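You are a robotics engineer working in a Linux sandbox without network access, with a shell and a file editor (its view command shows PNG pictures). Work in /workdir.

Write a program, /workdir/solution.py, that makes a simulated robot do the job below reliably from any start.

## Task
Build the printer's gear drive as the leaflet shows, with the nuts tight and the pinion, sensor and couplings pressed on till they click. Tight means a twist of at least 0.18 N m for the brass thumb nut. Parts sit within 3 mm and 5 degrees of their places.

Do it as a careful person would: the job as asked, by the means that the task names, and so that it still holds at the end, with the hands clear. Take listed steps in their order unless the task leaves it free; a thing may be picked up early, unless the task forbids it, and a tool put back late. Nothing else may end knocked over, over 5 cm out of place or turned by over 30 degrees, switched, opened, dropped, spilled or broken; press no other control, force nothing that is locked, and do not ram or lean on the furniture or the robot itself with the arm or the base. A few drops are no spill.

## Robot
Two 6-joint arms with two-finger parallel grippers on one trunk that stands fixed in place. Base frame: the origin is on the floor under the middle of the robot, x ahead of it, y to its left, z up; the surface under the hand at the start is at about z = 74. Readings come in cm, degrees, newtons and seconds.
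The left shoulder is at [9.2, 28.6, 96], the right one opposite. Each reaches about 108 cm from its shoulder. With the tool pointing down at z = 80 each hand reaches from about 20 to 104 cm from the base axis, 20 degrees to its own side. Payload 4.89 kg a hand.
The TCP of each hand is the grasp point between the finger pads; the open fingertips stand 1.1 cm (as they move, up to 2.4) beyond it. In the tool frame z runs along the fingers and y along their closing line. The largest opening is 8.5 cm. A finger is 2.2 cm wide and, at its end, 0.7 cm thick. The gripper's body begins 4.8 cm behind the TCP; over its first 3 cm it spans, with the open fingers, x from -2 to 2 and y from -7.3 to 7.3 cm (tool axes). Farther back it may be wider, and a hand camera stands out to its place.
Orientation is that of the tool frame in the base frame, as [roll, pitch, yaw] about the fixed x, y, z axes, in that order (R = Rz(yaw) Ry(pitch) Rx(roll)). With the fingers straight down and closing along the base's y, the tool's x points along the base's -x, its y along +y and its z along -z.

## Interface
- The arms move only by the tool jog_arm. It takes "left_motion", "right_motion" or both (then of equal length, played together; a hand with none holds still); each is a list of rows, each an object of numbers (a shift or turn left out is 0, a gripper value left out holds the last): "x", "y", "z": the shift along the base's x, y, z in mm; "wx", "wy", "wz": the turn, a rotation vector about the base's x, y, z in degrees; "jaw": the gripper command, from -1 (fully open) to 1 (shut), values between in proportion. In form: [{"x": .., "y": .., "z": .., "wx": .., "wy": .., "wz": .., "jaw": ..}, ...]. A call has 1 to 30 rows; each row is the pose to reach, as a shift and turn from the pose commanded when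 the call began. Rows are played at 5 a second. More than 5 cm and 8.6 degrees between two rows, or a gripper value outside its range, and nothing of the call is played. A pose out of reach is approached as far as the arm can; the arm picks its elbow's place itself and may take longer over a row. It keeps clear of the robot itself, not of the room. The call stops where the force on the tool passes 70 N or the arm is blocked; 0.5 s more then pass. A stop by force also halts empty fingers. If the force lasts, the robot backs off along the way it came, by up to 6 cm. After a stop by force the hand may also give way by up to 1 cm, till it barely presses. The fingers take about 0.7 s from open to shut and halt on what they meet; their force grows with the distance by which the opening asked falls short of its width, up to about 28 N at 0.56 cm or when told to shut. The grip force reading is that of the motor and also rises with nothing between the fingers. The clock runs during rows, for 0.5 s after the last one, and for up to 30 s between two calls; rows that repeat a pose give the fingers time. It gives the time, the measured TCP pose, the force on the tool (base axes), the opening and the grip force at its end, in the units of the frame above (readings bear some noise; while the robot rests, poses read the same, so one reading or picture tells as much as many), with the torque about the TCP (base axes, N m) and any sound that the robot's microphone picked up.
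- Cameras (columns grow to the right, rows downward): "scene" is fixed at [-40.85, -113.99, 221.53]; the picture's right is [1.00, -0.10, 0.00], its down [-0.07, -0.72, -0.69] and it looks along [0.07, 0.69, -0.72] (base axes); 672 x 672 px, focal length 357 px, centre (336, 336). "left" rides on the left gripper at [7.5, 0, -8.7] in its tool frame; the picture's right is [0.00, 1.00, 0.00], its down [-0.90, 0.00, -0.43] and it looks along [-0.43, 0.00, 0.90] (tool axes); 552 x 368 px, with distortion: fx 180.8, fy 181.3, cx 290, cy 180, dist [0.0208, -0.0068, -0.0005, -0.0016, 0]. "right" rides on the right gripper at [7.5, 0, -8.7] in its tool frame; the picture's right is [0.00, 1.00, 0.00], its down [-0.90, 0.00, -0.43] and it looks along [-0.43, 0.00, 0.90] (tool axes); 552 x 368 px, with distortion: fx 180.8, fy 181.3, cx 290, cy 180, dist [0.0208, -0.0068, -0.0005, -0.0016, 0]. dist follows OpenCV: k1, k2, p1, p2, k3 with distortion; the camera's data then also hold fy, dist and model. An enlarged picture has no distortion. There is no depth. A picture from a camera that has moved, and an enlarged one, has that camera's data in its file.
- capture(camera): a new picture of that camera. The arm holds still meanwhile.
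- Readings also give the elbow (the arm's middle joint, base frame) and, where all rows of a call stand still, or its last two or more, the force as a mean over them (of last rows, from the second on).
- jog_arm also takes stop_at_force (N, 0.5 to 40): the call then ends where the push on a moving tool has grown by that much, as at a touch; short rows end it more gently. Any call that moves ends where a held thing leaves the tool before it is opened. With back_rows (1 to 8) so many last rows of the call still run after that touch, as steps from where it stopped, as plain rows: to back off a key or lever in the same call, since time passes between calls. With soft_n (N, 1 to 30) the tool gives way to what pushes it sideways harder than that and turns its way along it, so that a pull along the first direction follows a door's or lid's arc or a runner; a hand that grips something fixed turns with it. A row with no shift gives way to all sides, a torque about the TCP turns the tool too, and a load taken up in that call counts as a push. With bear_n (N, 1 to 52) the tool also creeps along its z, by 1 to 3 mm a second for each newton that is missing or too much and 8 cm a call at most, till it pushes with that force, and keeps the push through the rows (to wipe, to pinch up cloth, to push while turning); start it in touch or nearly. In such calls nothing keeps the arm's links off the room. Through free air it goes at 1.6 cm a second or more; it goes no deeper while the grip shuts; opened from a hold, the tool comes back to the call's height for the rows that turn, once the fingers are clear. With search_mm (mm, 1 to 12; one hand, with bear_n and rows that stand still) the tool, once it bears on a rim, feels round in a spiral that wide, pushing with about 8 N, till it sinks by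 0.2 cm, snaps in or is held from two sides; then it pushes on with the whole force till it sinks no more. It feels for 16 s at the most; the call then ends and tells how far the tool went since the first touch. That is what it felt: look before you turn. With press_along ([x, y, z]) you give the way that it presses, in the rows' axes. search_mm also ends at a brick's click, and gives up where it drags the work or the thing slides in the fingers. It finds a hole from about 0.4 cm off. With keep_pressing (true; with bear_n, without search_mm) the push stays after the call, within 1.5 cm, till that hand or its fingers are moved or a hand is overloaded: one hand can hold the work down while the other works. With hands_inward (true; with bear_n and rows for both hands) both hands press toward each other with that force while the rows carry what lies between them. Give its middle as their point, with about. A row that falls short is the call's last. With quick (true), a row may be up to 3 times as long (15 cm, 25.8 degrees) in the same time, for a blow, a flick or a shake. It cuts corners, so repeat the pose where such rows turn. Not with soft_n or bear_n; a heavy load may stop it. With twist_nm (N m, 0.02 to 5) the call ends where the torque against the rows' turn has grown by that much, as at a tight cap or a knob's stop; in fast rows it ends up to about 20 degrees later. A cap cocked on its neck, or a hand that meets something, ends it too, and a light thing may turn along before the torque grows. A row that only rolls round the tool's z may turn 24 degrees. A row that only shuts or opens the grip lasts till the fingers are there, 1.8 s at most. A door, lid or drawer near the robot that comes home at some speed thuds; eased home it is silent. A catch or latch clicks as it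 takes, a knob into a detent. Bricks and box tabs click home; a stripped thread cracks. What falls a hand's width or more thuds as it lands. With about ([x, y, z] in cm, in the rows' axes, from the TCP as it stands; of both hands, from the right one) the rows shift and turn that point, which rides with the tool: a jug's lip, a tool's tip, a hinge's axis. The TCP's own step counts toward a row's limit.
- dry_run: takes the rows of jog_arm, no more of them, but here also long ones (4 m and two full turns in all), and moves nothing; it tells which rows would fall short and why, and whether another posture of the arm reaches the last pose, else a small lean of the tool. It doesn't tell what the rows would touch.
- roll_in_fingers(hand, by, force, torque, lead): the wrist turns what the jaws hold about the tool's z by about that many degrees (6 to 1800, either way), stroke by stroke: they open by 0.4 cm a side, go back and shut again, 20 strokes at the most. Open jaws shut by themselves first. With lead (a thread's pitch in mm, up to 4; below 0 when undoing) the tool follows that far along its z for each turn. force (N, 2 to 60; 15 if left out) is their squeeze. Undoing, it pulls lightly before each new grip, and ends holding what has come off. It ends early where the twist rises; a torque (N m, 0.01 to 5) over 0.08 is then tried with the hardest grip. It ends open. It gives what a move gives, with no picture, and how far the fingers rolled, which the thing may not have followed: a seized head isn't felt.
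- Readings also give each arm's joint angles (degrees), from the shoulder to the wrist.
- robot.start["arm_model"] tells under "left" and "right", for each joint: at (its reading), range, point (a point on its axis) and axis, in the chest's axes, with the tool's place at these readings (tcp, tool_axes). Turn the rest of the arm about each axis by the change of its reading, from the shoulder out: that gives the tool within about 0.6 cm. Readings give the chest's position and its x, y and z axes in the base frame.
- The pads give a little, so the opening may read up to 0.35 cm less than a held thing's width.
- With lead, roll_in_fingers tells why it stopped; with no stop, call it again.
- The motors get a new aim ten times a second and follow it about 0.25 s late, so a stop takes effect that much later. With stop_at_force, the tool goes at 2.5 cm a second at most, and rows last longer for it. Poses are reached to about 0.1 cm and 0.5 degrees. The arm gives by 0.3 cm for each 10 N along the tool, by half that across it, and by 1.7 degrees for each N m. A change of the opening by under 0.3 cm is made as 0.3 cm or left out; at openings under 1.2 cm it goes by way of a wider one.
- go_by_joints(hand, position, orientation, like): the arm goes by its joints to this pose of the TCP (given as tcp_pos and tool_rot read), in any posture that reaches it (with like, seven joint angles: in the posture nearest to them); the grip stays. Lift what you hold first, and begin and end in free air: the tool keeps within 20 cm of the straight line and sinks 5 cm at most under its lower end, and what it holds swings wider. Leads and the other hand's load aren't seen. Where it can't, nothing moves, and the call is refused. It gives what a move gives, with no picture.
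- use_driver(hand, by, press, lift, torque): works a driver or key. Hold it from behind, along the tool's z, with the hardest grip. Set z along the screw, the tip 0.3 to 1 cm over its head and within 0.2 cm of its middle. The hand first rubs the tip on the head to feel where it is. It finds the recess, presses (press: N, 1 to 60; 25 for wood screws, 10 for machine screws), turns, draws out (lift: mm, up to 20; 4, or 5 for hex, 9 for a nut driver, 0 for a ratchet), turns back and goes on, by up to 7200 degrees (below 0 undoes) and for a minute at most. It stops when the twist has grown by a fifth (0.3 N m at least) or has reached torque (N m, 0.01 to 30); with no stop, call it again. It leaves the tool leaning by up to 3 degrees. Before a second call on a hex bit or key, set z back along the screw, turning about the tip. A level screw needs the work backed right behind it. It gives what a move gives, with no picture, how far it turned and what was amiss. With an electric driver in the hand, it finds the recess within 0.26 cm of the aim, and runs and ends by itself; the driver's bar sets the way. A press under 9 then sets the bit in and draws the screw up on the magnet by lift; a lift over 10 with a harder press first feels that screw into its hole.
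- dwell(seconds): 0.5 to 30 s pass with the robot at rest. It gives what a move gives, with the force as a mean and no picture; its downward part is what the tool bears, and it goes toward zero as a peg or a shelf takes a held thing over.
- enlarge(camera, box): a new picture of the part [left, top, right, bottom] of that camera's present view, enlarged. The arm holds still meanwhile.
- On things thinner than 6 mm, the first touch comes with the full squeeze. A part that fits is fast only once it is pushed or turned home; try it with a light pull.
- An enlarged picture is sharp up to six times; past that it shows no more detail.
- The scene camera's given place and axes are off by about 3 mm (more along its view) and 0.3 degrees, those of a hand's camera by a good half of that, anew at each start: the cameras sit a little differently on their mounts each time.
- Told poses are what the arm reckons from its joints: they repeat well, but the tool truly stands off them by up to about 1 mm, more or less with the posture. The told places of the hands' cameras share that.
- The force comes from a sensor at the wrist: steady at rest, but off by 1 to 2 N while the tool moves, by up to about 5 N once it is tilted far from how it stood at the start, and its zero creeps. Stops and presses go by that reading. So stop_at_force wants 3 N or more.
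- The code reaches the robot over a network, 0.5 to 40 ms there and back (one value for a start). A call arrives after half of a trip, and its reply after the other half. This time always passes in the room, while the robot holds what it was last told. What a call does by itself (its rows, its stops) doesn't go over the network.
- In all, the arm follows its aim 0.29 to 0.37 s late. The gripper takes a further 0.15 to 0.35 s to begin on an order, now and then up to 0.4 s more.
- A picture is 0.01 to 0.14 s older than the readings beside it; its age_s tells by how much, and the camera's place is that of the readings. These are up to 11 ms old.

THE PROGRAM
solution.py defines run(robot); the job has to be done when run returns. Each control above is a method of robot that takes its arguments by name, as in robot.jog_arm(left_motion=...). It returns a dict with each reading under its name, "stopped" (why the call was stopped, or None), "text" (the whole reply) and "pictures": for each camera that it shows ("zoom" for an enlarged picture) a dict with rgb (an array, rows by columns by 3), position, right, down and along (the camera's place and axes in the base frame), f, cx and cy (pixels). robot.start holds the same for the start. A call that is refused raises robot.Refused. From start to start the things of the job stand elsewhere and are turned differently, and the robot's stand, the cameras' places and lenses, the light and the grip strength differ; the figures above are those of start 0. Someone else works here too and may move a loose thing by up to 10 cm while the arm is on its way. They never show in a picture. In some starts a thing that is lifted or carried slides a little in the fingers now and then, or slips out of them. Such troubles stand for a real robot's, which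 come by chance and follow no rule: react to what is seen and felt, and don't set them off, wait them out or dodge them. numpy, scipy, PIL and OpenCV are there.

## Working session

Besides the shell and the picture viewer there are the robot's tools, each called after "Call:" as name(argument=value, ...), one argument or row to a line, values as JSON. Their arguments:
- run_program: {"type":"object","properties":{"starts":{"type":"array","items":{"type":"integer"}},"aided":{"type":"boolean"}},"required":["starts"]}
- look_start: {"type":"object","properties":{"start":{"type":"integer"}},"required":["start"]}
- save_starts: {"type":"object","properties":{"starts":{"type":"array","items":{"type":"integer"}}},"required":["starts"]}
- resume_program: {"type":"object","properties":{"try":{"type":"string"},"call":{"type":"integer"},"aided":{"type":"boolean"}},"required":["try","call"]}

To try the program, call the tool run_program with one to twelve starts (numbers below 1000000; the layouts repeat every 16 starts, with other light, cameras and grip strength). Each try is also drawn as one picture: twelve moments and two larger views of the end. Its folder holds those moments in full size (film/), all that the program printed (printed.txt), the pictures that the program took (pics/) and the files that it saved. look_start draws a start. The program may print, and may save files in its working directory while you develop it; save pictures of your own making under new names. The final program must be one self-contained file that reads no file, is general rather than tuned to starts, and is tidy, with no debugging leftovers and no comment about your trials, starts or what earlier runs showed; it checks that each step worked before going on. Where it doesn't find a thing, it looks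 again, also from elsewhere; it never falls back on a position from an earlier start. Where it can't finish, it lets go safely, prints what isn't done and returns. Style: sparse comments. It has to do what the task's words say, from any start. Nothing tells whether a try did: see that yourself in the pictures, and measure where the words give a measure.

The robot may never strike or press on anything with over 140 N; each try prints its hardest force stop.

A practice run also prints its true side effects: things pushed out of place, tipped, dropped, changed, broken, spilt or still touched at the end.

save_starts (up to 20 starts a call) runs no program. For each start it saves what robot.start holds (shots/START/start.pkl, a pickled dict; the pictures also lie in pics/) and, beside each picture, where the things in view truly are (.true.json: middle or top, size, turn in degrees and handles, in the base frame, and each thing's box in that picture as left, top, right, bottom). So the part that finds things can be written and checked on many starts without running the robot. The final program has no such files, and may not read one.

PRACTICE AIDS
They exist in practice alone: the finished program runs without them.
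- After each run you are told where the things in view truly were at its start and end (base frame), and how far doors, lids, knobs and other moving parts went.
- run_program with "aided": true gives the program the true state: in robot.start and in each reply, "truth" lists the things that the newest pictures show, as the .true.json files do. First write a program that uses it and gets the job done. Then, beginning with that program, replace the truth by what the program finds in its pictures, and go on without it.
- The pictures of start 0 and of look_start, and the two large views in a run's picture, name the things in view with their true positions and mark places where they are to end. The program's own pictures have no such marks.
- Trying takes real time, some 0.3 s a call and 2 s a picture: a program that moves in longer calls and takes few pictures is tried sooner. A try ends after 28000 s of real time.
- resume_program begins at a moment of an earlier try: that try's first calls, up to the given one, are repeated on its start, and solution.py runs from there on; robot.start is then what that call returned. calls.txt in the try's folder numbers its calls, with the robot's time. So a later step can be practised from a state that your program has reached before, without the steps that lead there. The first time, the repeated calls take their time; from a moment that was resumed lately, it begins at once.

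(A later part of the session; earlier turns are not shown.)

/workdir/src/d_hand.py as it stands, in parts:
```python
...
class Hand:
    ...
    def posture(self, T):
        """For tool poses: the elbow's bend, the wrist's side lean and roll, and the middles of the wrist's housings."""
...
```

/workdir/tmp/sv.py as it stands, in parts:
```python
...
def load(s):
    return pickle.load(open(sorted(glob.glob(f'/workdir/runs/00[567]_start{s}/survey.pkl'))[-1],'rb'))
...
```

Call:
run_program(
  starts=[0,1,2,3,4,5,6,7,8,9,10,12],
)

```text
start 0: the program ran to its end; ended at 91 s after 297 calls; force stops 0; side effects: none; picture: runs/012_start0/film.png
truly, at the start (base frame, cm): main gear middle [80.0, 35.3, 75.9], turned 99.0 degrees; bridge gear middle [71.4, 44.9, 75.9], turned -163.0 degrees; step gear middle [82.3, 25.7, 75.9], turned 82.0 degrees; drum gear middle [73.0, 29.4, 75.9], turned -90.0 degrees; idler gear middle [69.8, 53.0, 75.6], turned 83.0 degrees; reduction gear middle [90.1, 42.0, 75.9], turned -93.0 degrees; relay gear middle [91.3, 51.3, 75.9], turned 54.0 degrees; fuser gear middle [84.7, 44.9, 75.9], turned 8.0 degrees; clutch gear middle [73.0, 38.2, 75.9], turned -90.0 degrees; gear cover middle [87.4, -20.8, 76.5], turned -90.0 degrees; spacer sleeve middle [76.7, -28.4, 76.0], turned 38.0 degrees; spacer sleeve middle [77.5, -11.8, 76.0], turned 71.0 degrees; spacer sleeve middle [75.2, -20.8, 76.0], turned -127.0 degrees; brass thumb nut middle [71.6, -10.0, 75.3], turned -90.0 degrees; brass thumb nut middle [51.7, -11.7, 74.7], turned 169.0 degrees; brass thumb nut middle [57.7, -24.2, 74.7], turned 70.0 degrees
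truly, at the end (base frame, cm): main gear middle [80.0, 35.3, 75.9], turned 99.0 degrees; bridge gear middle [71.4, 44.9, 75.9], turned -163.0 degrees; step gear middle [82.3, 25.7, 75.9], turned 82.0 degrees; drum gear middle [73.0, 29.4, 75.9], turned -90.0 degrees; idler gear middle [69.8, 53.0, 75.6], turned 83.0 degrees; reduction gear middle [90.1, 42.0, 75.9], turned -93.0 degrees; relay gear middle [91.3, 51.3, 75.9], turned 54.0 degrees; fuser gear middle [84.7, 44.9, 75.9], turned 8.0 degrees; clutch gear middle [73.0, 38.2, 75.9], turned -90.0 degrees; gear cover middle [87.4, -20.8, 76.5], turned -90.0 degrees; spacer sleeve middle [76.7, -28.4, 76.0], turned 38.0 degrees; spacer sleeve middle [77.5, -11.8, 76.0], turned 71.0 degrees; spacer sleeve middle [75.2, -20.8, 76.0], turned -127.0 degrees; brass thumb nut middle [71.6, -10.0, 75.3], turned -90.0 degrees; brass thumb nut middle [51.7, -11.7, 74.7], turned 169.0 degrees; brass thumb nut middle [57.7, -24.2, 74.7], turned 70.0 degrees
0.004313918040298502
left [ 0.02  0.02 -0.79]
[-0.01 -0.01 -0.11] [0.2 0.3 0.1]
[ 0.06 -0.    0.06] [0.3 0.1 0.2]
[-0.04 -0.   -0.05] [ 0.2 -0.2 -0.1]
[-0.04 -0.01  0.06] [-0.  -0.2 -0.2]
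[0.03 0.05 0.01] [-0.3  0.3  0.2]
[ 0.02 -0.01 -0.07] [ 0.1  0.2 -0.2]
[-0.01 -0.08  0.02] [ 0.2 -0.2 -0.2]
0.017741567889828874
right [ 0.08  0.06 -0.81]
[0.04 0.01 0.  ] [-0.3  0.3  0.1]
[-0.04 -0.03 -0.01] [ 0.3 -0.  -0. ]
[-0.01 -0.01 -0.06] [-0.2  0.  -0.3]
[-0.01  0.03  0.03] [-0.2 -0.2 -0. ]
[0.01 0.02 0.04] [ 0.  -0.1  0.1]
[-0.03 -0.02 -0.02] [0.1 0.2 0.2]
[0.02 0.08 0.01] [-0.  -0.1 -0.4]

start 1: the program ran to its end; ended at 74 s after 293 calls; force stops 0; side effects: none; picture: runs/012_start1/film.png
truly, at the start (base frame, cm): main gear middle [77.9, 23.7, 75.9], turned -62.0 degrees; bridge gear middle [69.3, 32.7, 75.9], turned -118.0 degrees; step gear middle [92.6, 13.8, 75.9], turned -110.0 degrees; drum gear middle [73.0, 14.4, 75.9], turned -90.0 degrees; idler gear middle [76.2, 34.7, 75.9], turned -177.0 degrees; reduction gear middle [90.6, 29.0, 75.9], turned 64.0 degrees; relay gear middle [81.4, 14.4, 75.9], turned -90.0 degrees; fuser gear middle [81.7, 37.4, 75.3], turned 7.0 degrees; clutch gear middle [71.5, 25.5, 75.9], turned 127.0 degrees; gear cover middle [89.1, -39.5, 76.5], turned -91.0 degrees; spacer sleeve middle [76.1, -39.6, 76.0], turned -68.0 degrees; spacer sleeve middle [73.1, -44.8, 76.0], turned 152.0 degrees; spacer sleeve middle [78.2, -29.6, 76.0], turned 108.0 degrees; brass thumb nut middle [71.6, -25.0, 75.3], turned -90.0 degrees; brass thumb nut middle [71.6, -30.8, 75.3], turned -90.0 degrees; brass thumb nut middle [61.4, -36.4, 74.7], turned 119.0 degrees
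truly, at the end (base frame, cm): main gear middle [77.9, 23.7, 75.9], turned -62.0 degrees; bridge gear middle [69.3, 32.7, 75.9], turned -118.0 degrees; step gear middle [92.6, 13.8, 75.9], turned -110.0 degrees; drum gear middle [73.0, 14.4, 75.9], turned -90.0 degrees; idler gear middle [76.2, 34.7, 75.9], turned -177.0 degrees; reduction gear middle [90.6, 29.0, 75.9], turned 64.0 degrees; relay gear middle [81.4, 14.4, 75.9], turned -90.0 degrees; fuser gear middle [81.7, 37.4, 75.3], turned 7.0 degrees; clutch gear middle [71.5, 25.5, 75.9], turned 127.0 degrees; gear cover middle [89.1, -39.5, 76.5], turned -91.0 degrees; spacer sleeve middle [76.1, -39.6, 76.0], turned -68.0 degrees; spacer sleeve middle [73.1, -44.8, 76.0], turned 152.0 degrees; spacer sleeve middle [78.2, -29.6, 76.0], turned 108.0 degrees; brass thumb nut middle [71.6, -25.0, 75.3], turned -90.0 degrees; brass thumb nut middle [71.6, -30.8, 75.3], turned -90.0 degrees; brass thumb nut middle [61.4, -36.4, 74.7], turned 119.0 degrees
0.015506975572695094
left [ 0.1  -0.05 -0.85]
[0.   0.03 0.04] [-0.1  0.1 -0. ]
[-0.02 -0.03  0.01] [-0.2  0.1 -0.1]
[ 0.01 -0.   -0.01] [0.  0.1 0.2]
[-0.03  0.01 -0.02] [-0.  -0.2 -0.4]
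[0.02 0.01 0.02] [-0.1  0.2  0.2]
[-0.02  0.02 -0.03] [ 0.4 -0.2  0.2]
[-0.02 -0.06  0.02] [-0.1  0.1 -0.3]
0.005729409750963656
right [ 0.05  0.01 -0.82]
[ 0.01 -0.06  0.01] [0.2 0.4 0. ]
[ 0.02  0.09 -0.  ] [ 0.2 -0.1  0.1]
[ 0.01 -0.1  -0.04] [ 0.  -0.2 -0.3]
[ 0.   -0.01  0.03] [ 0.3 -0.2  0.2]
[ 0.01  0.05 -0.01] [0.  0.  0.3]
[0.03 0.01 0.  ] [ 0.1  0.1 -0.3]
[-0.05 -0.01  0.03] [-0.1  0.2  0.2]

start 2: the program ran to its end; ended at 81 s after 57 calls; force stops 0; side effects: none; picture: runs/012_start2/film.png
truly, at the start (base frame, cm): main gear middle [89.2, 22.2, 75.9], turned -172.0 degrees; bridge gear middle [74.3, 36.7, 76.0], turned -74.0 degrees; step gear middle [89.7, 15.8, 75.9], turned -179.0 degrees; drum gear middle [73.0, 19.4, 75.9], turned -90.0 degrees; idler gear middle [84.1, 30.8, 75.9], turned -52.0 degrees; reduction gear middle [94.6, 30.2, 75.8], turned 70.0 degrees; relay gear middle [81.2, 16.4, 75.9], turned -52.0 degrees; fuser gear middle [82.0, 22.9, 75.9], turned -24.0 degrees; clutch gear middle [75.0, 28.5, 75.9], turned 28.0 degrees; gear cover middle [93.3, -35.5, 76.3], turned 4.0 degrees; spacer sleeve middle [88.4, -16.1, 74.6], turned 179.0 degrees; spacer sleeve middle [78.6, -21.3, 76.0], turned 64.0 degrees; spacer sleeve middle [87.9, -22.9, 76.0], turned -132.0 degrees; brass thumb nut middle [71.6, -21.0, 75.3], turned -89.0 degrees; brass thumb nut middle [71.7, -26.8, 75.3], turned -89.0 degrees; brass thumb nut middle [59.4, -37.6, 74.7], turned 18.0 degrees
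truly, at the end (base frame, cm): main gear middle [89.2, 22.2, 75.9], turned -172.0 degrees; bridge gear middle [74.3, 36.7, 76.0], turned -74.0 degrees; step gear middle [89.7, 15.8, 75.9], turned -179.0 degrees; drum gear middle [73.0, 19.4, 75.9], turned -90.0 degrees; idler gear middle [84.1, 30.8, 75.9], turned -52.0 degrees; reduction gear middle [94.6, 30.2, 75.8], turned 70.0 degrees; relay gear middle [81.2, 16.4, 75.9], turned -52.0 degrees; fuser gear middle [82.0, 22.9, 75.9], turned -24.0 degrees; clutch gear middle [75.0, 28.5, 75.9], turned 28.0 degrees; gear cover middle [93.3, -35.5, 76.3], turned 4.0 degrees; spacer sleeve middle [88.4, -16.1, 74.6], turned 179.0 degrees; spacer sleeve middle [78.6, -21.3, 76.0], turned 64.0 degrees; spacer sleeve middle [87.9, -22.9, 76.0], turned -132.0 degrees; brass thumb nut middle [71.6, -21.0, 75.3], turned -89.0 degrees; brass thumb nut middle [71.7, -26.8, 75.3], turned -89.0 degrees; brass thumb nut middle [59.4, -37.6, 74.7], turned 18.0 degrees
0.011212146821459781
left [ 0.07 -0.03 -0.78]
[ 0.03 -0.03 -0.03] [ 0.2  0.1 -0.1]
[ 0.02  0.06 -0.03] [0.  0.2 0.2]
[0.   0.   0.06] [ 0.3  0.1 -0.1]
[-0.03 -0.01  0.03] [ 0.  -0.1  0.2]
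[0.02 0.03 0.  ] [-0.1 -0.1 -0.2]
[-0.04 -0.04 -0.05] [-0.1 -0.1 -0.2]
[0.02 0.04 0.02] [0.2 0.  0.3]
0.009189689500617736
right [ 5.0000000e-02  8.8817842e-16 -7.3000000e-01]
[-0.01 -0.01 -0.05] [-0.1  0.5  0.2]
[-0.   -0.03  0.01] [ 0.4 -0.  -0. ]
[0.04 0.03 0.01] [-0.1  0.1 -0. ]
[-0.04 -0.01  0.04] [0.1 0.  0.1]
[ 0.02  0.   -0.01] [0.1 0.  0.1]
[ 0.03  0.03 -0.02] [-0.1  0.  -0.2]
[-0.03 -0.01  0.03] [-0.4 -0.   0.2]

start 3: the program ran to its end; ended at 85 s after 57 calls; force stops 0; side effects: none; picture: runs/012_start3/film.png
truly, at the start (base frame, cm): main gear middle [81.4, 30.9, 75.9], turned 108.0 degrees; bridge gear middle [69.5, 38.1, 75.9], turned 42.0 degrees; step gear middle [83.1, 21.4, 75.9], turned 1.0 degrees; drum gear middle [73.0, 19.4, 75.9], turned -90.0 degrees; idler gear middle [93.2, 39.6, 75.9], turned 67.0 degrees; reduction gear middle [92.8, 21.5, 75.9], turned 74.0 degrees; relay gear middle [79.2, 37.2, 76.0], turned -180.0 degrees; clutch gear middle [69.7, 29.9, 75.9], turned 149.0 degrees; gear cover middle [87.4, -30.8, 76.5], turned -90.0 degrees; spacer sleeve middle [74.3, -30.7, 76.0], turned -98.0 degrees; spacer sleeve middle [79.0, -29.8, 76.0], turned 104.0 degrees; spacer sleeve middle [76.2, -16.5, 75.4], turned -70.0 degrees; brass thumb nut middle [71.6, -20.0, 75.3], turned -90.0 degrees; brass thumb nut middle [71.6, -25.8, 75.3], turned -90.0 degrees; brass thumb nut middle [51.6, -29.8, 74.7], turned 8.0 degrees; drive coupling middle [62.1, -46.8, 74.7], turned 136.0 degrees
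truly, at the end (base frame, cm): main gear middle [81.4, 30.9, 75.9], turned 108.0 degrees; bridge gear middle [69.5, 38.1, 75.9], turned 42.0 degrees; step gear middle [83.1, 21.4, 75.9], turned 1.0 degrees; drum gear middle [73.0, 19.4, 75.9], turned -90.0 degrees; idler gear middle [93.2, 39.6, 75.9], turned 67.0 degrees; reduction gear middle [92.8, 21.5, 75.9], turned 74.0 degrees; relay gear middle [79.2, 37.2, 76.0], turned -180.0 degrees; fuser gear middle [91.7, 11.2, 75.3], turned -161.0 degrees; clutch gear middle [69.7, 29.9, 75.9], turned 149.0 degrees; gear cover middle [87.4, -30.8, 76.5], turned -90.0 degrees; spacer sleeve middle [74.3, -30.7, 76.0], turned -98.0 degrees; spacer sleeve middle [79.0, -29.8, 76.0], turned 104.0 degrees; spacer sleeve middle [76.2, -16.5, 75.4], turned -70.0 degrees; brass thumb nut middle [71.6, -20.0, 75.3], turned -90.0 degrees; brass thumb nut middle [71.6, -25.8, 75.3], turned -90.0 degrees; brass thumb nut middle [51.6, -29.8, 74.7], turned 8.0 degrees
0.011244067390140475
left [ 0.05 -0.02 -0.84]
[0.01 0.03 0.  ] [ 0.1 -0.1  0.1]
[ 0.07 -0.04  0.01] [-0.  -0.1 -0.3]
[-0.03  0.06  0.04] [-0.1 -0.2  0.1]
[-0.08 -0.01 -0.01] [ 0.1 -0.1  0.3]
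[ 0.06  0.   -0.05] [ 0.1 -0.1 -0.2]
[ 0.01 -0.03 -0.03] [ 0.1  0.2 -0.2]
[-0.02 -0.06  0.02] [-0.1  0.  -0.2]
0.009164797655526523
right [ 0.06  0.03 -0.78]
[-0.02 -0.06  0.03] [ 0.3 -0.2  0.1]
[-0.01  0.02 -0.05] [-0.2  0.2 -0.2]
[ 0.05 -0.01  0.  ] [0.1 0.  0.2]
[-0.04 -0.04  0.05] [ 0.  -0.2  0.1]
[ 0.03 -0.02 -0.05] [ 0.   0.2 -0.2]
[-0.01  0.02 -0.02] [-0.  -0.   0.1]
[-0.01  0.08  0.04] [-0.  -0.   0.2]

start 4: the program ran to its end; ended at 78 s after 53 calls; force stops 0; side effects: none; picture: runs/012_start4/film.png
truly, at the start (base frame, cm): main gear middle [81.4, 33.2, 75.9], turned -90.0 degrees; bridge gear middle [70.5, 41.3, 75.9], turned 93.0 degrees; step gear middle [90.6, 26.8, 75.9], turned 69.0 degrees; drum gear middle [73.0, 24.4, 75.9], turned -90.0 degrees; idler gear middle [87.6, 39.4, 75.9], turned 118.0 degrees; reduction gear middle [89.8, 33.2, 75.9], turned -90.0 degrees; relay gear middle [78.6, 44.2, 75.9], turned 176.0 degrees; fuser gear middle [90.9, 46.4, 75.9], turned -1.0 degrees; clutch gear middle [74.7, 33.5, 75.9], turned 83.0 degrees; gear cover middle [88.5, -25.8, 76.5], turned 99.0 degrees; spacer sleeve middle [75.3, -16.6, 76.0], turned -54.0 degrees; spacer sleeve middle [77.7, -41.5, 74.6], turned -175.0 degrees; spacer sleeve middle [76.3, -21.4, 76.0], turned -59.0 degrees; brass thumb nut middle [71.6, -15.0, 75.3], turned -90.0 degrees; brass thumb nut middle [71.6, -20.8, 75.3], turned -90.0 degrees; brass thumb nut middle [60.6, -22.0, 74.7], turned -83.0 degrees
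truly, at the end (base frame, cm): main gear middle [81.4, 33.2, 75.9], turned -90.0 degrees; bridge gear middle [70.5, 41.3, 75.9], turned 93.0 degrees; step gear middle [90.6, 26.8, 75.9], turned 69.0 degrees; drum gear middle [73.0, 24.4, 75.9], turned -90.0 degrees; idler gear middle [87.6, 39.4, 75.9], turned 118.0 degrees; reduction gear middle [89.8, 33.2, 75.9], turned -90.0 degrees; relay gear middle [78.6, 44.2, 75.9], turned 176.0 degrees; fuser gear middle [90.9, 46.4, 75.9], turned -1.0 degrees; clutch gear middle [74.7, 33.5, 75.9], turned 83.0 degrees; gear cover middle [88.5, -25.8, 76.5], turned 99.0 degrees; spacer sleeve middle [75.3, -16.6, 76.0], turned -54.0 degrees; spacer sleeve middle [77.7, -41.5, 74.6], turned -175.0 degrees; spacer sleeve middle [76.3, -21.4, 76.0], turned -59.0 degrees; brass thumb nut middle [71.6, -15.0, 75.3], turned -90.0 degrees; brass thumb nut middle [71.6, -20.8, 75.3], turned -90.0 degrees; brass thumb nut middle [60.6, -22.0, 74.7], turned -83.0 degrees
0.0074311472828471475
left [ 0.05 -0.01 -0.8 ]
[ 0.01  0.03 -0.07] [0.1 0.3 0.2]
[-0.02  0.01 -0.02] [ 0.1 -0.4  0.1]
[ 0.07 -0.06  0.04] [-0.2  0.  -0.1]
[-0.04 -0.03 -0.01] [-0.2 -0.1  0.3]
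[0.01 0.06 0.03] [ 0.1 -0.1 -0.3]
[-0.01 -0.04 -0.02] [0.1 0.  0.2]
[0.01 0.01 0.  ] [ 0.2  0.1 -0.3]
0.013225626403360193
right [ 0.07  0.02 -0.79]
[ 0.05 -0.02  0.07] [ 0.1 -0.1 -0.3]
[-0.05  0.02 -0.06] [-0.1 -0.3  0.2]
[ 0.01 -0.04  0.01] [-0.1  0.2  0. ]
[ 0.03 -0.06  0.01] [-0.1  0.  -0. ]
[ 0.    0.02 -0.03] [-0.1 -0.   0.1]
[-0.05  0.07  0.02] [-0.2 -0.   0.1]
[ 0.07 -0.05 -0.01] [ 0.3  0.2 -0.5]

start 5: the program ran to its end; ended at 74 s after 51 calls; force stops 0; side effects: none; picture: runs/012_start5/film.png
truly, at the start (base frame, cm): main gear middle [78.6, 29.4, 75.9], turned -8.0 degrees; bridge gear middle [70.0, 39.6, 75.9], turned -139.0 degrees; step gear middle [91.0, 14.8, 75.9], turned -176.0 degrees; drum gear middle [73.0, 19.4, 75.9], turned -90.0 degrees; idler gear middle [90.7, 34.1, 75.9], turned -176.0 degrees; reduction gear middle [89.8, 28.2, 75.9], turned -90.0 degrees; relay gear middle [81.8, 22.6, 75.9], turned 33.0 degrees; fuser gear middle [83.4, 38.8, 75.9], turned -52.0 degrees; clutch gear middle [71.2, 25.0, 75.9], turned 174.0 degrees; gear cover middle [87.4, -30.8, 76.5], turned -90.0 degrees; spacer sleeve middle [73.2, -30.2, 76.0], turned 127.0 degrees; spacer sleeve middle [81.3, -15.0, 74.6], turned -6.0 degrees; spacer sleeve middle [78.1, -46.9, 74.6], turned 177.0 degrees; brass thumb nut middle [71.6, -20.0, 75.3], turned -90.0 degrees; brass thumb nut middle [71.6, -25.8, 75.3], turned -90.0 degrees; brass thumb nut middle [64.1, -33.9, 74.7], turned 5.0 degrees
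truly, at the end (base frame, cm): main gear middle [78.6, 29.4, 75.9], turned -8.0 degrees; bridge gear middle [70.0, 39.6, 75.9], turned -139.0 degrees; step gear middle [91.0, 14.8, 75.9], turned -176.0 degrees; drum gear middle [73.0, 19.4, 75.9], turned -90.0 degrees; idler gear middle [90.7, 34.1, 75.9], turned -176.0 degrees; reduction gear middle [89.8, 28.2, 75.9], turned -90.0 degrees; relay gear middle [81.8, 22.6, 75.9], turned 33.0 degrees; fuser gear middle [83.4, 38.8, 75.9], turned -52.0 degrees; clutch gear middle [71.2, 25.0, 75.9], turned 174.0 degrees; gear cover middle [87.4, -30.8, 76.5], turned -90.0 degrees; spacer sleeve middle [73.2, -30.2, 76.0], turned 127.0 degrees; spacer sleeve middle [81.3, -15.0, 74.6], turned -6.0 degrees; spacer sleeve middle [78.1, -46.9, 74.6], turned 177.0 degrees; brass thumb nut middle [71.6, -20.0, 75.3], turned -90.0 degrees; brass thumb nut middle [71.6, -25.8, 75.3], turned -90.0 degrees; brass thumb nut middle [64.1, -33.9, 74.7], turned 5.0 degrees
0.011203607082651173
left [ 0.04 -0.06 -0.78]
[-0.08  0.07  0.03] [0.  0.5 0.1]
[-0.01  0.04 -0.06] [ 0.  -0.1  0. ]
[ 0.06 -0.06  0.09] [ 0.1  0.2 -0. ]
[-0.01  0.01 -0.04] [-0.2 -0.   0.1]
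[ 0.03 -0.01 -0.03] [ 0.1 -0.  -0.3]
[-0.02 -0.03  0.  ] [0.2 0.1 0.1]
[0.02 0.   0.  ] [-0.2 -0.   0.2]
0.009189905041265585
right [ 0.06  0.05 -0.9 ]
[ 0.02  0.04 -0.03] [0.1 0.5 0.2]
[ 0.03 -0.04 -0.02] [ 0.1 -0.2 -0.2]
[-0.04  0.04  0.04] [0.1 0.  0.1]
[ 0.01 -0.01 -0.02] [ 0.4  0.3 -0. ]
[ 0.02 -0.02 -0.04] [-0.1 -0.   0.1]
[ 0.   -0.02  0.05] [-0.1 -0.1  0.1]
[ 0.02  0.08 -0.03] [-0.1  0.  -0.4]

start 6: the program ran to its end; ended at 86 s after 61 calls; force stops 0; side effects: none; picture: runs/012_start6/film.png
truly, at the start (base frame, cm): main gear middle [81.8, 39.3, 75.9], turned -51.0 degrees; bridge gear middle [72.3, 37.9, 75.9], turned -173.0 degrees; step gear middle [89.8, 47.4, 75.8], turned -150.0 degrees; drum gear middle [93.2, 25.6, 75.9], turned -1.0 degrees; idler gear middle [93.6, 39.8, 75.9], turned 28.0 degrees; reduction gear middle [71.4, 47.7, 75.7], turned -101.0 degrees; relay gear middle [81.4, 24.4, 75.9], turned -90.0 degrees; fuser gear middle [78.3, 46.6, 75.9], turned 104.0 degrees; clutch gear middle [71.9, 30.7, 75.9], turned -139.0 degrees; gear cover middle [87.4, -25.8, 76.5], turned -90.0 degrees; spacer sleeve middle [76.2, -18.7, 76.0], turned -5.0 degrees; spacer sleeve middle [75.7, -25.8, 76.0], turned 166.0 degrees; spacer sleeve middle [83.3, -40.0, 75.4], turned -33.0 degrees; brass thumb nut middle [71.6, -15.0, 75.3], turned -90.0 degrees; brass thumb nut middle [60.1, -19.0, 74.7], turned -129.0 degrees; brass thumb nut middle [58.0, -29.3, 74.7], turned -76.0 degrees
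truly, at the end (base frame, cm): main gear middle [81.8, 39.3, 75.9], turned -51.0 degrees; bridge gear middle [72.3, 37.9, 75.9], turned -173.0 degrees; step gear middle [89.8, 47.4, 75.8], turned -150.0 degrees; drum gear middle [93.2, 25.6, 75.9], turned -1.0 degrees; idler gear middle [93.6, 39.8, 75.9], turned 28.0 degrees; reduction gear middle [71.4, 47.7, 75.7], turned -101.0 degrees; relay gear middle [81.4, 24.4, 75.9], turned -90.0 degrees; fuser gear middle [78.3, 46.6, 75.9], turned 104.0 degrees; clutch gear middle [71.9, 30.7, 75.9], turned -139.0 degrees; gear cover middle [87.4, -25.8, 76.5], turned -90.0 degrees; spacer sleeve middle [76.2, -18.7, 76.0], turned -5.0 degrees; spacer sleeve middle [75.7, -25.8, 76.0], turned 166.0 degrees; spacer sleeve middle [83.3, -40.0, 75.4], turned -33.0 degrees; brass thumb nut middle [71.6, -15.0, 75.3], turned -90.0 degrees; brass thumb nut middle [60.1, -19.0, 74.7], turned -129.0 degrees; brass thumb nut middle [58.0, -29.3, 74.7], turned -76.0 degrees
0.007439934304828908
left [ 0.08 -0.04 -0.83]
[-0.02 -0.03 -0.05] [-0.1 -0.2 -0.2]
[0.03 0.1  0.02] [-0.4 -0.   0.3]
[-0.01 -0.06  0.05] [ 0.1  0.1 -0.1]
[-0.01 -0.02 -0.03] [-0.1 -0.1 -0.2]
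[0.01 0.03 0.04] [-0.2 -0.1 -0.1]
[-0.02 -0.03 -0.05] [0.2 0.  0.3]
[0.   0.02 0.02] [ 0.2  0.1 -0.2]
0.013230120411568623
right [ 0.09  0.01 -0.84]
[ 0.05  0.03 -0.04] [ 0.3 -0.1  0.1]
[-0.02  0.02  0.03] [-0.2 -0.1  0.1]
[-0.04 -0.   -0.02] [-0.1 -0.1 -0.2]
[-0.02 -0.03 -0.02] [0.1 0.1 0.1]
[ 0.03 -0.04  0.04] [0.1 0.1 0.1]
[ 0.01  0.06 -0.04] [ 0.1 -0.3 -0.3]
[-0.03  0.01  0.04] [-0.2 -0.2  0.1]

start 7: the program ran to its end; ended at 81 s after 57 calls; force stops 0; side effects: none; picture: runs/012_start7/film.png
truly, at the start (base frame, cm): main gear middle [80.5, 36.3, 75.9], turned 17.0 degrees; bridge gear middle [69.4, 44.1, 75.9], turned 150.0 degrees; step gear middle [80.5, 26.8, 75.9], turned 57.0 degrees; drum gear middle [73.0, 24.4, 75.9], turned -90.0 degrees; idler gear middle [80.2, 47.9, 75.7], turned -88.0 degrees; reduction gear middle [93.0, 38.1, 75.9], turned -115.0 degrees; relay gear middle [93.2, 47.5, 75.3], turned 176.0 degrees; fuser gear middle [90.0, 30.6, 75.9], turned 65.0 degrees; clutch gear middle [73.3, 35.3, 75.9], turned -11.0 degrees; gear cover middle [93.9, -29.9, 76.3], turned -3.0 degrees; spacer sleeve middle [78.8, -24.9, 76.0], turned -167.0 degrees; spacer sleeve middle [87.0, -20.8, 76.0], turned -73.0 degrees; spacer sleeve middle [78.4, -11.6, 75.4], turned -158.0 degrees; brass thumb nut middle [78.3, -35.4, 75.3], turned -178.0 degrees; brass thumb nut middle [71.6, -20.8, 75.3], turned -90.0 degrees; brass thumb nut middle [51.6, -33.5, 74.7], turned 34.0 degrees
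truly, at the end (base frame, cm): main gear middle [80.5, 36.3, 75.9], turned 17.0 degrees; bridge gear middle [69.4, 44.1, 75.9], turned 150.0 degrees; step gear middle [80.5, 26.8, 75.9], turned 57.0 degrees; drum gear middle [73.0, 24.4, 75.9], turned -90.0 degrees; idler gear middle [80.2, 47.9, 75.7], turned -88.0 degrees; reduction gear middle [93.0, 38.1, 75.9], turned -115.0 degrees; relay gear middle [93.2, 47.5, 75.3], turned 176.0 degrees; fuser gear middle [90.0, 30.6, 75.9], turned 65.0 degrees; clutch gear middle [73.3, 35.3, 75.9], turned -11.0 degrees; gear cover middle [93.9, -29.9, 76.3], turned -3.0 degrees; spacer sleeve middle [78.8, -24.9, 76.0], turned -167.0 degrees; spacer sleeve middle [87.0, -20.8, 76.0], turned -73.0 degrees; spacer sleeve middle [78.4, -11.6, 75.4], turned -158.0 degrees; brass thumb nut middle [78.3, -35.4, 75.3], turned -178.0 degrees; brass thumb nut middle [71.6, -20.8, 75.3], turned -90.0 degrees; brass thumb nut middle [51.6, -33.5, 74.7], turned 34.0 degrees
0.007460336274041627
left [ 0.05 -0.02 -0.78]
[0.02 0.01 0.04] [ 0.1  0.1 -0.3]
[ 0.01 -0.08 -0.04] [0.4 0.  0.4]
[-0.02  0.03  0.06] [ 0.1 -0.4 -0.1]
[0.02 0.03 0.03] [-0.2  0.2  0.2]
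[-0.02  0.   -0.07] [ 0.1  0.1 -0.2]
[-0.01 -0.04 -0.03] [ 0.1 -0.2 -0.2]
[0.   0.   0.02] [-0.   0.2  0.3]
0.013208826820203242
right [ 0.03  0.04 -0.93]
[0.04 0.01 0.02] [-0.2  0.1 -0.1]
[-0.04  0.01 -0.01] [-0.3  0.1  0. ]
[ 0.09  0.03 -0.01] [-0.3  0.6  0.2]
[ 0.   -0.02 -0.02] [-0.3  0.1 -0.1]
[-0.03 -0.01  0.03] [ 0.  -0.1  0. ]
[-0.07  0.02 -0.08] [-0.1 -0.2 -0. ]
[0.03 0.04 0.04] [ 0.2  0.2 -0.1]

start 8: the program ran to its end; ended at 82 s after 57 calls; force stops 0; side effects: none; picture: runs/012_start8/film.png
truly, at the start (base frame, cm): main gear middle [80.6, 27.8, 75.9], turned -142.0 degrees; bridge gear middle [71.3, 35.8, 75.9], turned 44.0 degrees; step gear middle [83.9, 11.8, 75.9], turned -173.0 degrees; drum gear middle [74.3, 15.3, 75.9], turned -88.0 degrees; idler gear middle [84.5, 37.6, 75.9], turned 76.0 degrees; reduction gear middle [93.5, 36.0, 75.9], turned 159.0 degrees; relay gear middle [82.4, 18.3, 75.9], turned 74.0 degrees; fuser gear middle [93.3, 14.2, 75.9], turned 47.0 degrees; clutch gear middle [67.5, 26.1, 75.3], turned -74.0 degrees; gear cover middle [87.4, -35.8, 76.5], turned -90.0 degrees; spacer sleeve middle [73.0, -30.6, 76.0], turned -79.0 degrees; spacer sleeve middle [77.9, -26.9, 76.0], turned 48.0 degrees; spacer sleeve middle [77.2, -34.2, 76.0], turned -90.0 degrees; brass thumb nut middle [75.8, -21.4, 74.8], turned -171.0 degrees; brass thumb nut middle [59.3, -31.7, 74.7], turned 0.0 degrees; brass thumb nut middle [68.0, -47.9, 75.0], turned 162.0 degrees
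truly, at the end (base frame, cm): main gear middle [80.6, 27.8, 75.9], turned -142.0 degrees; bridge gear middle [71.3, 35.8, 75.9], turned 44.0 degrees; step gear middle [83.9, 11.8, 75.9], turned -173.0 degrees; drum gear middle [74.3, 15.3, 75.9], turned -88.0 degrees; idler gear middle [84.5, 37.6, 75.9], turned 76.0 degrees; reduction gear middle [93.5, 36.0, 75.9], turned 159.0 degrees; relay gear middle [82.4, 18.3, 75.9], turned 74.0 degrees; fuser gear middle [93.3, 14.2, 75.9], turned 47.0 degrees; clutch gear middle [67.5, 26.1, 75.3], turned -74.0 degrees; gear cover middle [87.4, -35.8, 76.5], turned -90.0 degrees; spacer sleeve middle [73.0, -30.6, 76.0], turned -79.0 degrees; spacer sleeve middle [77.9, -26.9, 76.0], turned 48.0 degrees; spacer sleeve middle [77.2, -34.2, 76.0], turned -90.0 degrees; brass thumb nut middle [75.8, -21.4, 74.8], turned -171.0 degrees; brass thumb nut middle [59.3, -31.7, 74.7], turned 0.0 degrees; brass thumb nut middle [68.0, -47.9, 75.0], turned 162.0 degrees
0.015508045488098915
left [ 0.03  0.03 -0.91]
[ 0.05  0.01 -0.06] [0.  0.1 0.4]
[-0.03 -0.05  0.07] [ 0.2 -0.  -0.2]
[ 0.02  0.01 -0.04] [ 0.2 -0.   0.2]
[0.01 0.02 0.08] [-0.2 -0.1  0.1]
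[-0.02  0.05 -0.05] [-0.2  0.  -0.4]
[ 0.02 -0.07 -0.08] [0.3 0.3 0.1]
[-0.02  0.02  0.06] [-0.1 -0.   0.2]
0.005733979662096001
right [ 0.08  0.03 -0.75]
[-0.05  0.02 -0.05] [0.1 0.1 0.2]
[ 0.07 -0.03  0.02] [ 0.2 -0.1  0. ]
[-0.04 -0.02  0.03] [-0.1 -0.  -0.3]
[-0.03 -0.02  0.  ] [ 0.1 -0.2  0.2]
[-0.02  0.01  0.01] [-0.2  0.3 -0.2]
[ 0.06  0.03 -0.04] [ 0.1 -0.3  0.3]
[0.01 0.04 0.03] [-0.1  0.2 -0.1]

start 9: the program ran to its end; ended at 80 s after 55 calls; force stops 0; side effects: none; picture: runs/012_start9/film.png
truly, at the start (base frame, cm): main gear middle [83.2, 37.4, 75.8], turned -85.0 degrees; bridge gear middle [72.6, 36.2, 75.9], turned 3.0 degrees; step gear middle [89.1, 16.6, 75.9], turned -2.0 degrees; drum gear middle [73.0, 14.4, 75.9], turned -90.0 degrees; idler gear middle [92.5, 32.8, 75.9], turned -25.0 degrees; reduction gear middle [92.4, 26.2, 75.9], turned -104.0 degrees; relay gear middle [79.8, 15.4, 76.0], turned 80.0 degrees; fuser gear middle [85.4, 29.3, 75.9], turned -27.0 degrees; clutch gear middle [71.5, 21.9, 75.9], turned 5.0 degrees; gear cover middle [87.4, -35.8, 76.5], turned -90.0 degrees; spacer sleeve middle [85.0, -19.7, 74.6], turned -178.0 degrees; spacer sleeve middle [74.1, -32.8, 76.0], turned 175.0 degrees; spacer sleeve middle [79.1, -30.8, 76.0], turned 156.0 degrees; brass thumb nut middle [78.5, -26.7, 75.3], turned 73.0 degrees; brass thumb nut middle [70.0, -31.4, 75.3], turned -16.0 degrees; brass thumb nut middle [56.6, -36.9, 74.7], turned 28.0 degrees
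truly, at the end (base frame, cm): main gear middle [83.2, 37.4, 75.8], turned -85.0 degrees; bridge gear middle [72.6, 36.2, 75.9], turned 3.0 degrees; step gear middle [89.1, 16.6, 75.9], turned -2.0 degrees; drum gear middle [73.0, 14.4, 75.9], turned -90.0 degrees; idler gear middle [92.5, 32.8, 75.9], turned -25.0 degrees; reduction gear middle [92.4, 26.2, 75.9], turned -104.0 degrees; relay gear middle [79.8, 15.4, 76.0], turned 80.0 degrees; fuser gear middle [85.4, 29.3, 75.9], turned -27.0 degrees; clutch gear middle [71.5, 21.9, 75.9], turned 5.0 degrees; gear cover middle [87.4, -35.8, 76.5], turned -90.0 degrees; spacer sleeve middle [74.1, -32.8, 76.0], turned 175.0 degrees; spacer sleeve middle [79.1, -30.8, 76.0], turned 156.0 degrees; brass thumb nut middle [78.5, -26.7, 75.3], turned 73.0 degrees; brass thumb nut middle [70.0, -31.4, 75.3], turned -16.0 degrees; brass thumb nut middle [56.6, -36.9, 74.7], turned 28.0 degrees; drive coupling middle [60.8, -49.5, 74.7], turned 173.0 degrees
0.01555388751289468
left [ 0.06 -0.02 -0.85]
[ 0.09 -0.05  0.02] [ 0.3  0.  -0.2]
[-0.03  0.07 -0.02] [-0.1  0.1  0.1]
[-0.05 -0.05 -0.02] [ 0.   0.1 -0. ]
[0.02 0.   0.04] [-0.1 -0.2  0.3]
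[-0.04  0.01  0.  ] [ 0.1  0.1 -0.3]
[ 0.11  0.   -0.04] [0.1 0.  0. ]
[-0.07 -0.01 -0.02] [ 0.   0.2 -0.2]
0.005710084791226368
right [ 0.07  0.04 -0.82]
[-0.04  0.02  0.01] [-0.2  0.2 -0.2]
[ 0.03 -0.01 -0.03] [0.1 0.2 0.2]
[0.   0.02 0.06] [-0.2 -0.   0.1]
[ 0.01 -0.03 -0.07] [-0.2 -0.3 -0.3]
[0.01 0.01 0.07] [-0.   0.1  0.2]
[ 0.   -0.01 -0.06] [0.  0.  0.2]
[-0.04  0.03  0.05] [ 0.1 -0.1 -0.4]

start 10: the program ran to its end; ended at 78 s after 55 calls; force stops 0; side effects: none; picture: runs/012_start10/film.png
truly, at the start (base frame, cm): main gear middle [86.4, 23.2, 75.9], turned -90.0 degrees; bridge gear middle [75.9, 36.0, 75.9], turned -162.0 degrees; step gear middle [95.4, 18.9, 75.9], turned -173.0 degrees; drum gear middle [78.0, 14.4, 75.9], turned -90.0 degrees; idler gear middle [99.4, 28.7, 75.8], turned 48.0 degrees; reduction gear middle [88.7, 33.8, 75.9], turned -179.0 degrees; relay gear middle [88.1, 15.8, 76.0], turned 44.0 degrees; fuser gear middle [82.3, 38.0, 75.3], turned 161.0 degrees; clutch gear middle [80.8, 29.1, 75.9], turned 26.0 degrees; gear cover middle [92.4, -35.8, 76.5], turned -90.0 degrees; spacer sleeve middle [80.8, -30.2, 76.0], turned 114.0 degrees; spacer sleeve middle [79.5, -35.2, 76.0], turned -177.0 degrees; brass thumb nut middle [76.6, -25.0, 75.3], turned -90.0 degrees; brass thumb nut middle [62.5, -27.1, 74.7], turned 92.0 degrees; brass thumb nut middle [67.2, -36.6, 74.7], turned -112.0 degrees; drive coupling middle [62.6, -32.6, 74.7], turned -171.0 degrees
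truly, at the end (base frame, cm): main gear middle [86.4, 23.2, 75.9], turned -90.0 degrees; bridge gear middle [75.9, 36.0, 75.9], turned -162.0 degrees; step gear middle [95.4, 18.9, 75.9], turned -173.0 degrees; drum gear middle [78.0, 14.4, 75.9], turned -90.0 degrees; idler gear middle [99.4, 28.7, 75.8], turned 48.0 degrees; reduction gear middle [88.7, 33.8, 75.9], turned -179.0 degrees; relay gear middle [88.1, 15.8, 76.0], turned 44.0 degrees; fuser gear middle [82.3, 38.0, 75.3], turned 161.0 degrees; clutch gear middle [80.8, 29.1, 75.9], turned 26.0 degrees; gear cover middle [92.4, -35.8, 76.5], turned -90.0 degrees; spacer sleeve middle [80.8, -30.2, 76.0], turned 114.0 degrees; spacer sleeve middle [79.5, -35.2, 76.0], turned -177.0 degrees; spacer sleeve middle [88.1, -50.0, 75.4], turned 102.0 degrees; brass thumb nut middle [76.6, -25.0, 75.3], turned -90.0 degrees; brass thumb nut middle [62.5, -27.1, 74.7], turned 92.0 degrees; brass thumb nut middle [67.2, -36.6, 74.7], turned -112.0 degrees
0.013813727710418975
left [ 0.06 -0.03 -0.82]
[ 0.04 -0.    0.04] [ 0.1  0.2 -0. ]
[ 0.02  0.   -0.02] [ 0.3  0.2 -0.3]
[0.01 0.01 0.02] [ 0.1 -0.1  0.3]
[-0.09  0.07  0.06] [-0.   0.  -0.1]
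[ 0.06 -0.05 -0.08] [-0.   0.1  0. ]
[ 0.03 -0.06 -0.06] [0.1 0.  0. ]
[-0.08  0.02  0.05] [ 0.1  0.1 -0. ]
0.005029949397389977
right [ 0.08  0.03 -0.83]
[ 0.1  -0.06  0.  ] [-0.1  0.1  0.2]
[-0.02  0.05 -0.01] [ 0.   0.1 -0.2]
[-0.   -0.05 -0.04] [-0.2 -0.2  0.1]
[-0.06 -0.02  0.02] [-0.  -0.1 -0.1]
[0.06 0.04 0.01] [ 0.1 -0.1  0.1]
[-0.04  0.   -0.08] [ 0.1 -0.1  0.1]
[0.07 0.02 0.07] [-0.2  0.4  0. ]

start 12: the program ran to its end; ended at 78 s after 53 calls; force stops 0; side effects: none; picture: runs/012_start12/film.png
truly, at the start (base frame, cm): main gear middle [86.1, 34.4, 75.9], turned 171.0 degrees; bridge gear middle [78.0, 37.0, 75.9], turned -90.0 degrees; step gear middle [93.0, 34.4, 75.9], turned -93.0 degrees; drum gear middle [78.0, 19.4, 75.9], turned -90.0 degrees; idler gear middle [100.1, 38.3, 75.7], turned 174.0 degrees; reduction gear middle [93.8, 41.4, 75.9], turned 103.0 degrees; relay gear middle [89.0, 26.3, 75.9], turned 37.0 degrees; fuser gear middle [85.2, 45.1, 75.3], turned -162.0 degrees; clutch gear middle [80.2, 26.7, 75.9], turned -10.0 degrees; gear cover middle [92.4, -30.8, 76.5], turned -90.0 degrees; spacer sleeve middle [79.0, -32.2, 76.0], turned 90.0 degrees; spacer sleeve middle [83.1, -27.8, 76.0], turned -127.0 degrees; spacer sleeve middle [89.9, -15.0, 74.6], turned 6.0 degrees; brass thumb nut middle [82.3, -17.9, 75.3], turned 77.0 degrees; brass thumb nut middle [76.6, -25.8, 75.3], turned -90.0 degrees; brass thumb nut middle [61.3, -36.7, 74.7], turned -114.0 degrees
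truly, at the end (base frame, cm): main gear middle [86.1, 34.4, 75.9], turned 171.0 degrees; bridge gear middle [78.0, 37.0, 75.9], turned -90.0 degrees; step gear middle [93.0, 34.4, 75.9], turned -93.0 degrees; drum gear middle [78.0, 19.4, 75.9], turned -90.0 degrees; idler gear middle [100.1, 38.3, 75.7], turned 174.0 degrees; reduction gear middle [93.8, 41.4, 75.9], turned 103.0 degrees; relay gear middle [89.0, 26.3, 75.9], turned 37.0 degrees; clutch gear middle [80.2, 26.7, 75.9], turned -10.0 degrees; gear cover middle [92.4, -30.8, 76.5], turned -90.0 degrees; spacer sleeve middle [79.0, -32.2, 76.0], turned 90.0 degrees; spacer sleeve middle [83.1, -27.8, 76.0], turned -127.0 degrees; brass thumb nut middle [82.3, -17.9, 75.3], turned 77.0 degrees; brass thumb nut middle [76.6, -25.8, 75.3], turned -90.0 degrees; brass thumb nut middle [61.3, -36.7, 74.7], turned -114.0 degrees; drive coupling middle [63.1, -29.6, 74.7], turned -28.0 degrees; drive coupling middle [68.0, -39.6, 74.7], turned 164.0 degrees
0.009928994850847793
left [ 0.02  0.01 -0.72]
[ 0.03 -0.02 -0.01] [-0.2  0.2 -0.1]
[-0.07 -0.01  0.03] [-0.   0.1  0.2]
[ 0.02  0.07 -0.03] [-0.3  0.3 -0.2]
[ 0.   -0.03  0.02] [-0.1 -0.2 -0.1]
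[-0.01 -0.03  0.05] [ 0.2 -0.1  0. ]
[ 0.    0.03 -0.07] [ 0.   0.1 -0. ]
[-0.02 -0.05 -0.02] [ 0.   0.2 -0. ]
no view [100.1, 38.3, 75.7]
0.008119690848735097
right [ 0.13  0.03 -0.75]
[ 0.01 -0.03 -0.04] [0.1 0.1 0.3]
[-0.01  0.05 -0.04] [ 0.2  0.1 -0.1]
[0.01 0.01 0.04] [ 0.2  0.  -0.1]
[-0.02 -0.03 -0.01] [ 0.1  0.2 -0.1]
[0.   0.   0.01] [-0.3  0.1  0. ]
[-0.02  0.02 -0.04] [-0.2 -0.   0.1]
[0.02 0.03 0.04] [ 0.2 -0.3  0.1]
```

```bash
cd /workdir
cd tmp; python3 - <<'EOF'
from dev import *
import re,collections
st=pickle.load(open('../shots/0/start.pkl','rb'))
class Rb: start=st
H={s:Hand(Rb,s) for s in('left','right')}
C=collections.Counter(); k=0
for s in (0,1):
    for o in pickle.load(open(f'../runs/012_start{s}/survey2.pkl','rb')):
        if o[1]!='dry': continue
        for T,n,r in o[2]:
            t=r['text']; key=re.sub(r'[-\d.]+','#',t)[:150]; C[key]+=1
            if C[key]==1: print({a:b for a,b in r.items()})
            if 'short' in t and 'no row' not in t and k<40:
                k+=1; h=H[o[0]]; print(o[0],T[:3,3].round(0),T[:3,2].round(2),np.array(h.posture(T)[:3]).round(0),n,t[:110])
for k,v in C.most_common(): print(v,k)
EOF
```

```text
{'stopped': None, 'text': 'left hand would fall short: row 7 (row 7: joint 6 at its end (1 is at the shoulder); short by 0.2 cm and 23.0 degrees; another posture of the arm reaches the last pose)', 'left hand would fall short': 'row 7 (row 7: joint 6 at its end (1 is at the shoulder); short by 0.2 cm and 23.0 degrees; another posture of the arm reaches the last pose)'}
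left [51. 37. 87.] [-0.02 -0.58 -0.81] [ 125.  -30. -160.] 7 left hand would fall short: row 7 (row 7: joint 6 at its end (1 is at the shoulder); short by 0.2 cm and 23.0 
{'stopped': None, 'text': 'every row is in reach', 'every row is in reach': ''}
left [54. 13. 85.] [-0.44  0.61 -0.65] [ 73.  21. 158.] 7 left hand would fall short: row 7 (row 7: joint 6 at its end (1 is at the shoulder); short by 0.6 cm and 27.0 
left [ 68. -13.  81.] [-0.05 -0.84 -0.54] [ 83. -55. 152.] 7 left hand would fall short: row 7 (row 7: joint 6 at its end (1 is at the shoulder); short by 0.7 cm and 20.0 
{'stopped': None, 'text': 'right hand would fall short: row 7 (row 7: joint 6 at its end (1 is at the shoulder); short by 0.8 cm and 28.0 degrees; another posture of the arm reaches the last pose)', 'right hand would fall short': 'row 7 (row 7: joint 6 at its end (1 is at the shoulder); short by 0.8 cm and 28.0 degrees; another posture of the arm reaches the last pose)'}
right [59. -7. 81.] [ 0.48 -0.62 -0.62] [  98.  -52. -143.] 7 right hand would fall short: row 7 (row 7: joint 6 at its end (1 is at the shoulder); short by 0.8 cm and 28.0
right [59.  7. 85.] [ 0.81 -0.36 -0.46] [  91.  -58. -158.] 8 right hand would fall short: row 8 (row 8: joint 6 at its end (1 is at the shoulder); short by 0.5 cm and 18.0
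right [ 71. -51.  82.] [ 0.53  0.51 -0.67] [113.  47. 156.] 7 right hand would fall short: row 7 (row 7: joint 6 at its end (1 is at the shoulder); short by 0.3 cm and 21.0
right [59. 19. 81.] [ 0.29 -0.61 -0.74] [  32.  -38. -138.] 8 right hand would fall short: row 8 (row 8: joint 6 at its end (1 is at the shoulder); short by 1.2 cm and 38.0
left [59. 22. 77.] [ 0.06  0.63 -0.78] [103.  37. 163.] 7 left hand would fall short: row 7 (row 7: joint 6 at its end (1 is at the shoulder); short by 0.5 cm and 19.0 
left [68. -3. 85.] [ 0.13  0.58 -0.8 ] [ 50.  33. 154.] 8 left hand would fall short: row 8 (row 8: joint 6 at its end (1 is at the shoulder); short by 0.8 cm and 26.0 
left [50.  8. 80.] [-0.32  0.75 -0.58] [ 71.  26. 144.] 7 left hand would fall short: row 7 (row 7: joint 6 at its end (1 is at the shoulder); short by 1.0 cm and 40.0 
right [52. 22. 87.] [-0.29  0.75 -0.59] [  87.   53. -157.] 7 right hand would fall short: row 7 (row 7: joint 6 at its end (1 is at the shoulder); short by 0.8 cm and 19.0
469 every row is in reach
6 left hand would fall short: row # (row #: joint # at its end (# is at the shoulder); short by # cm and # degrees; another posture of the arm reaches t
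5 right hand would fall short: row # (row #: joint # at its end (# is at the shoulder); short by # cm and # degrees; another posture of the arm reaches 
```

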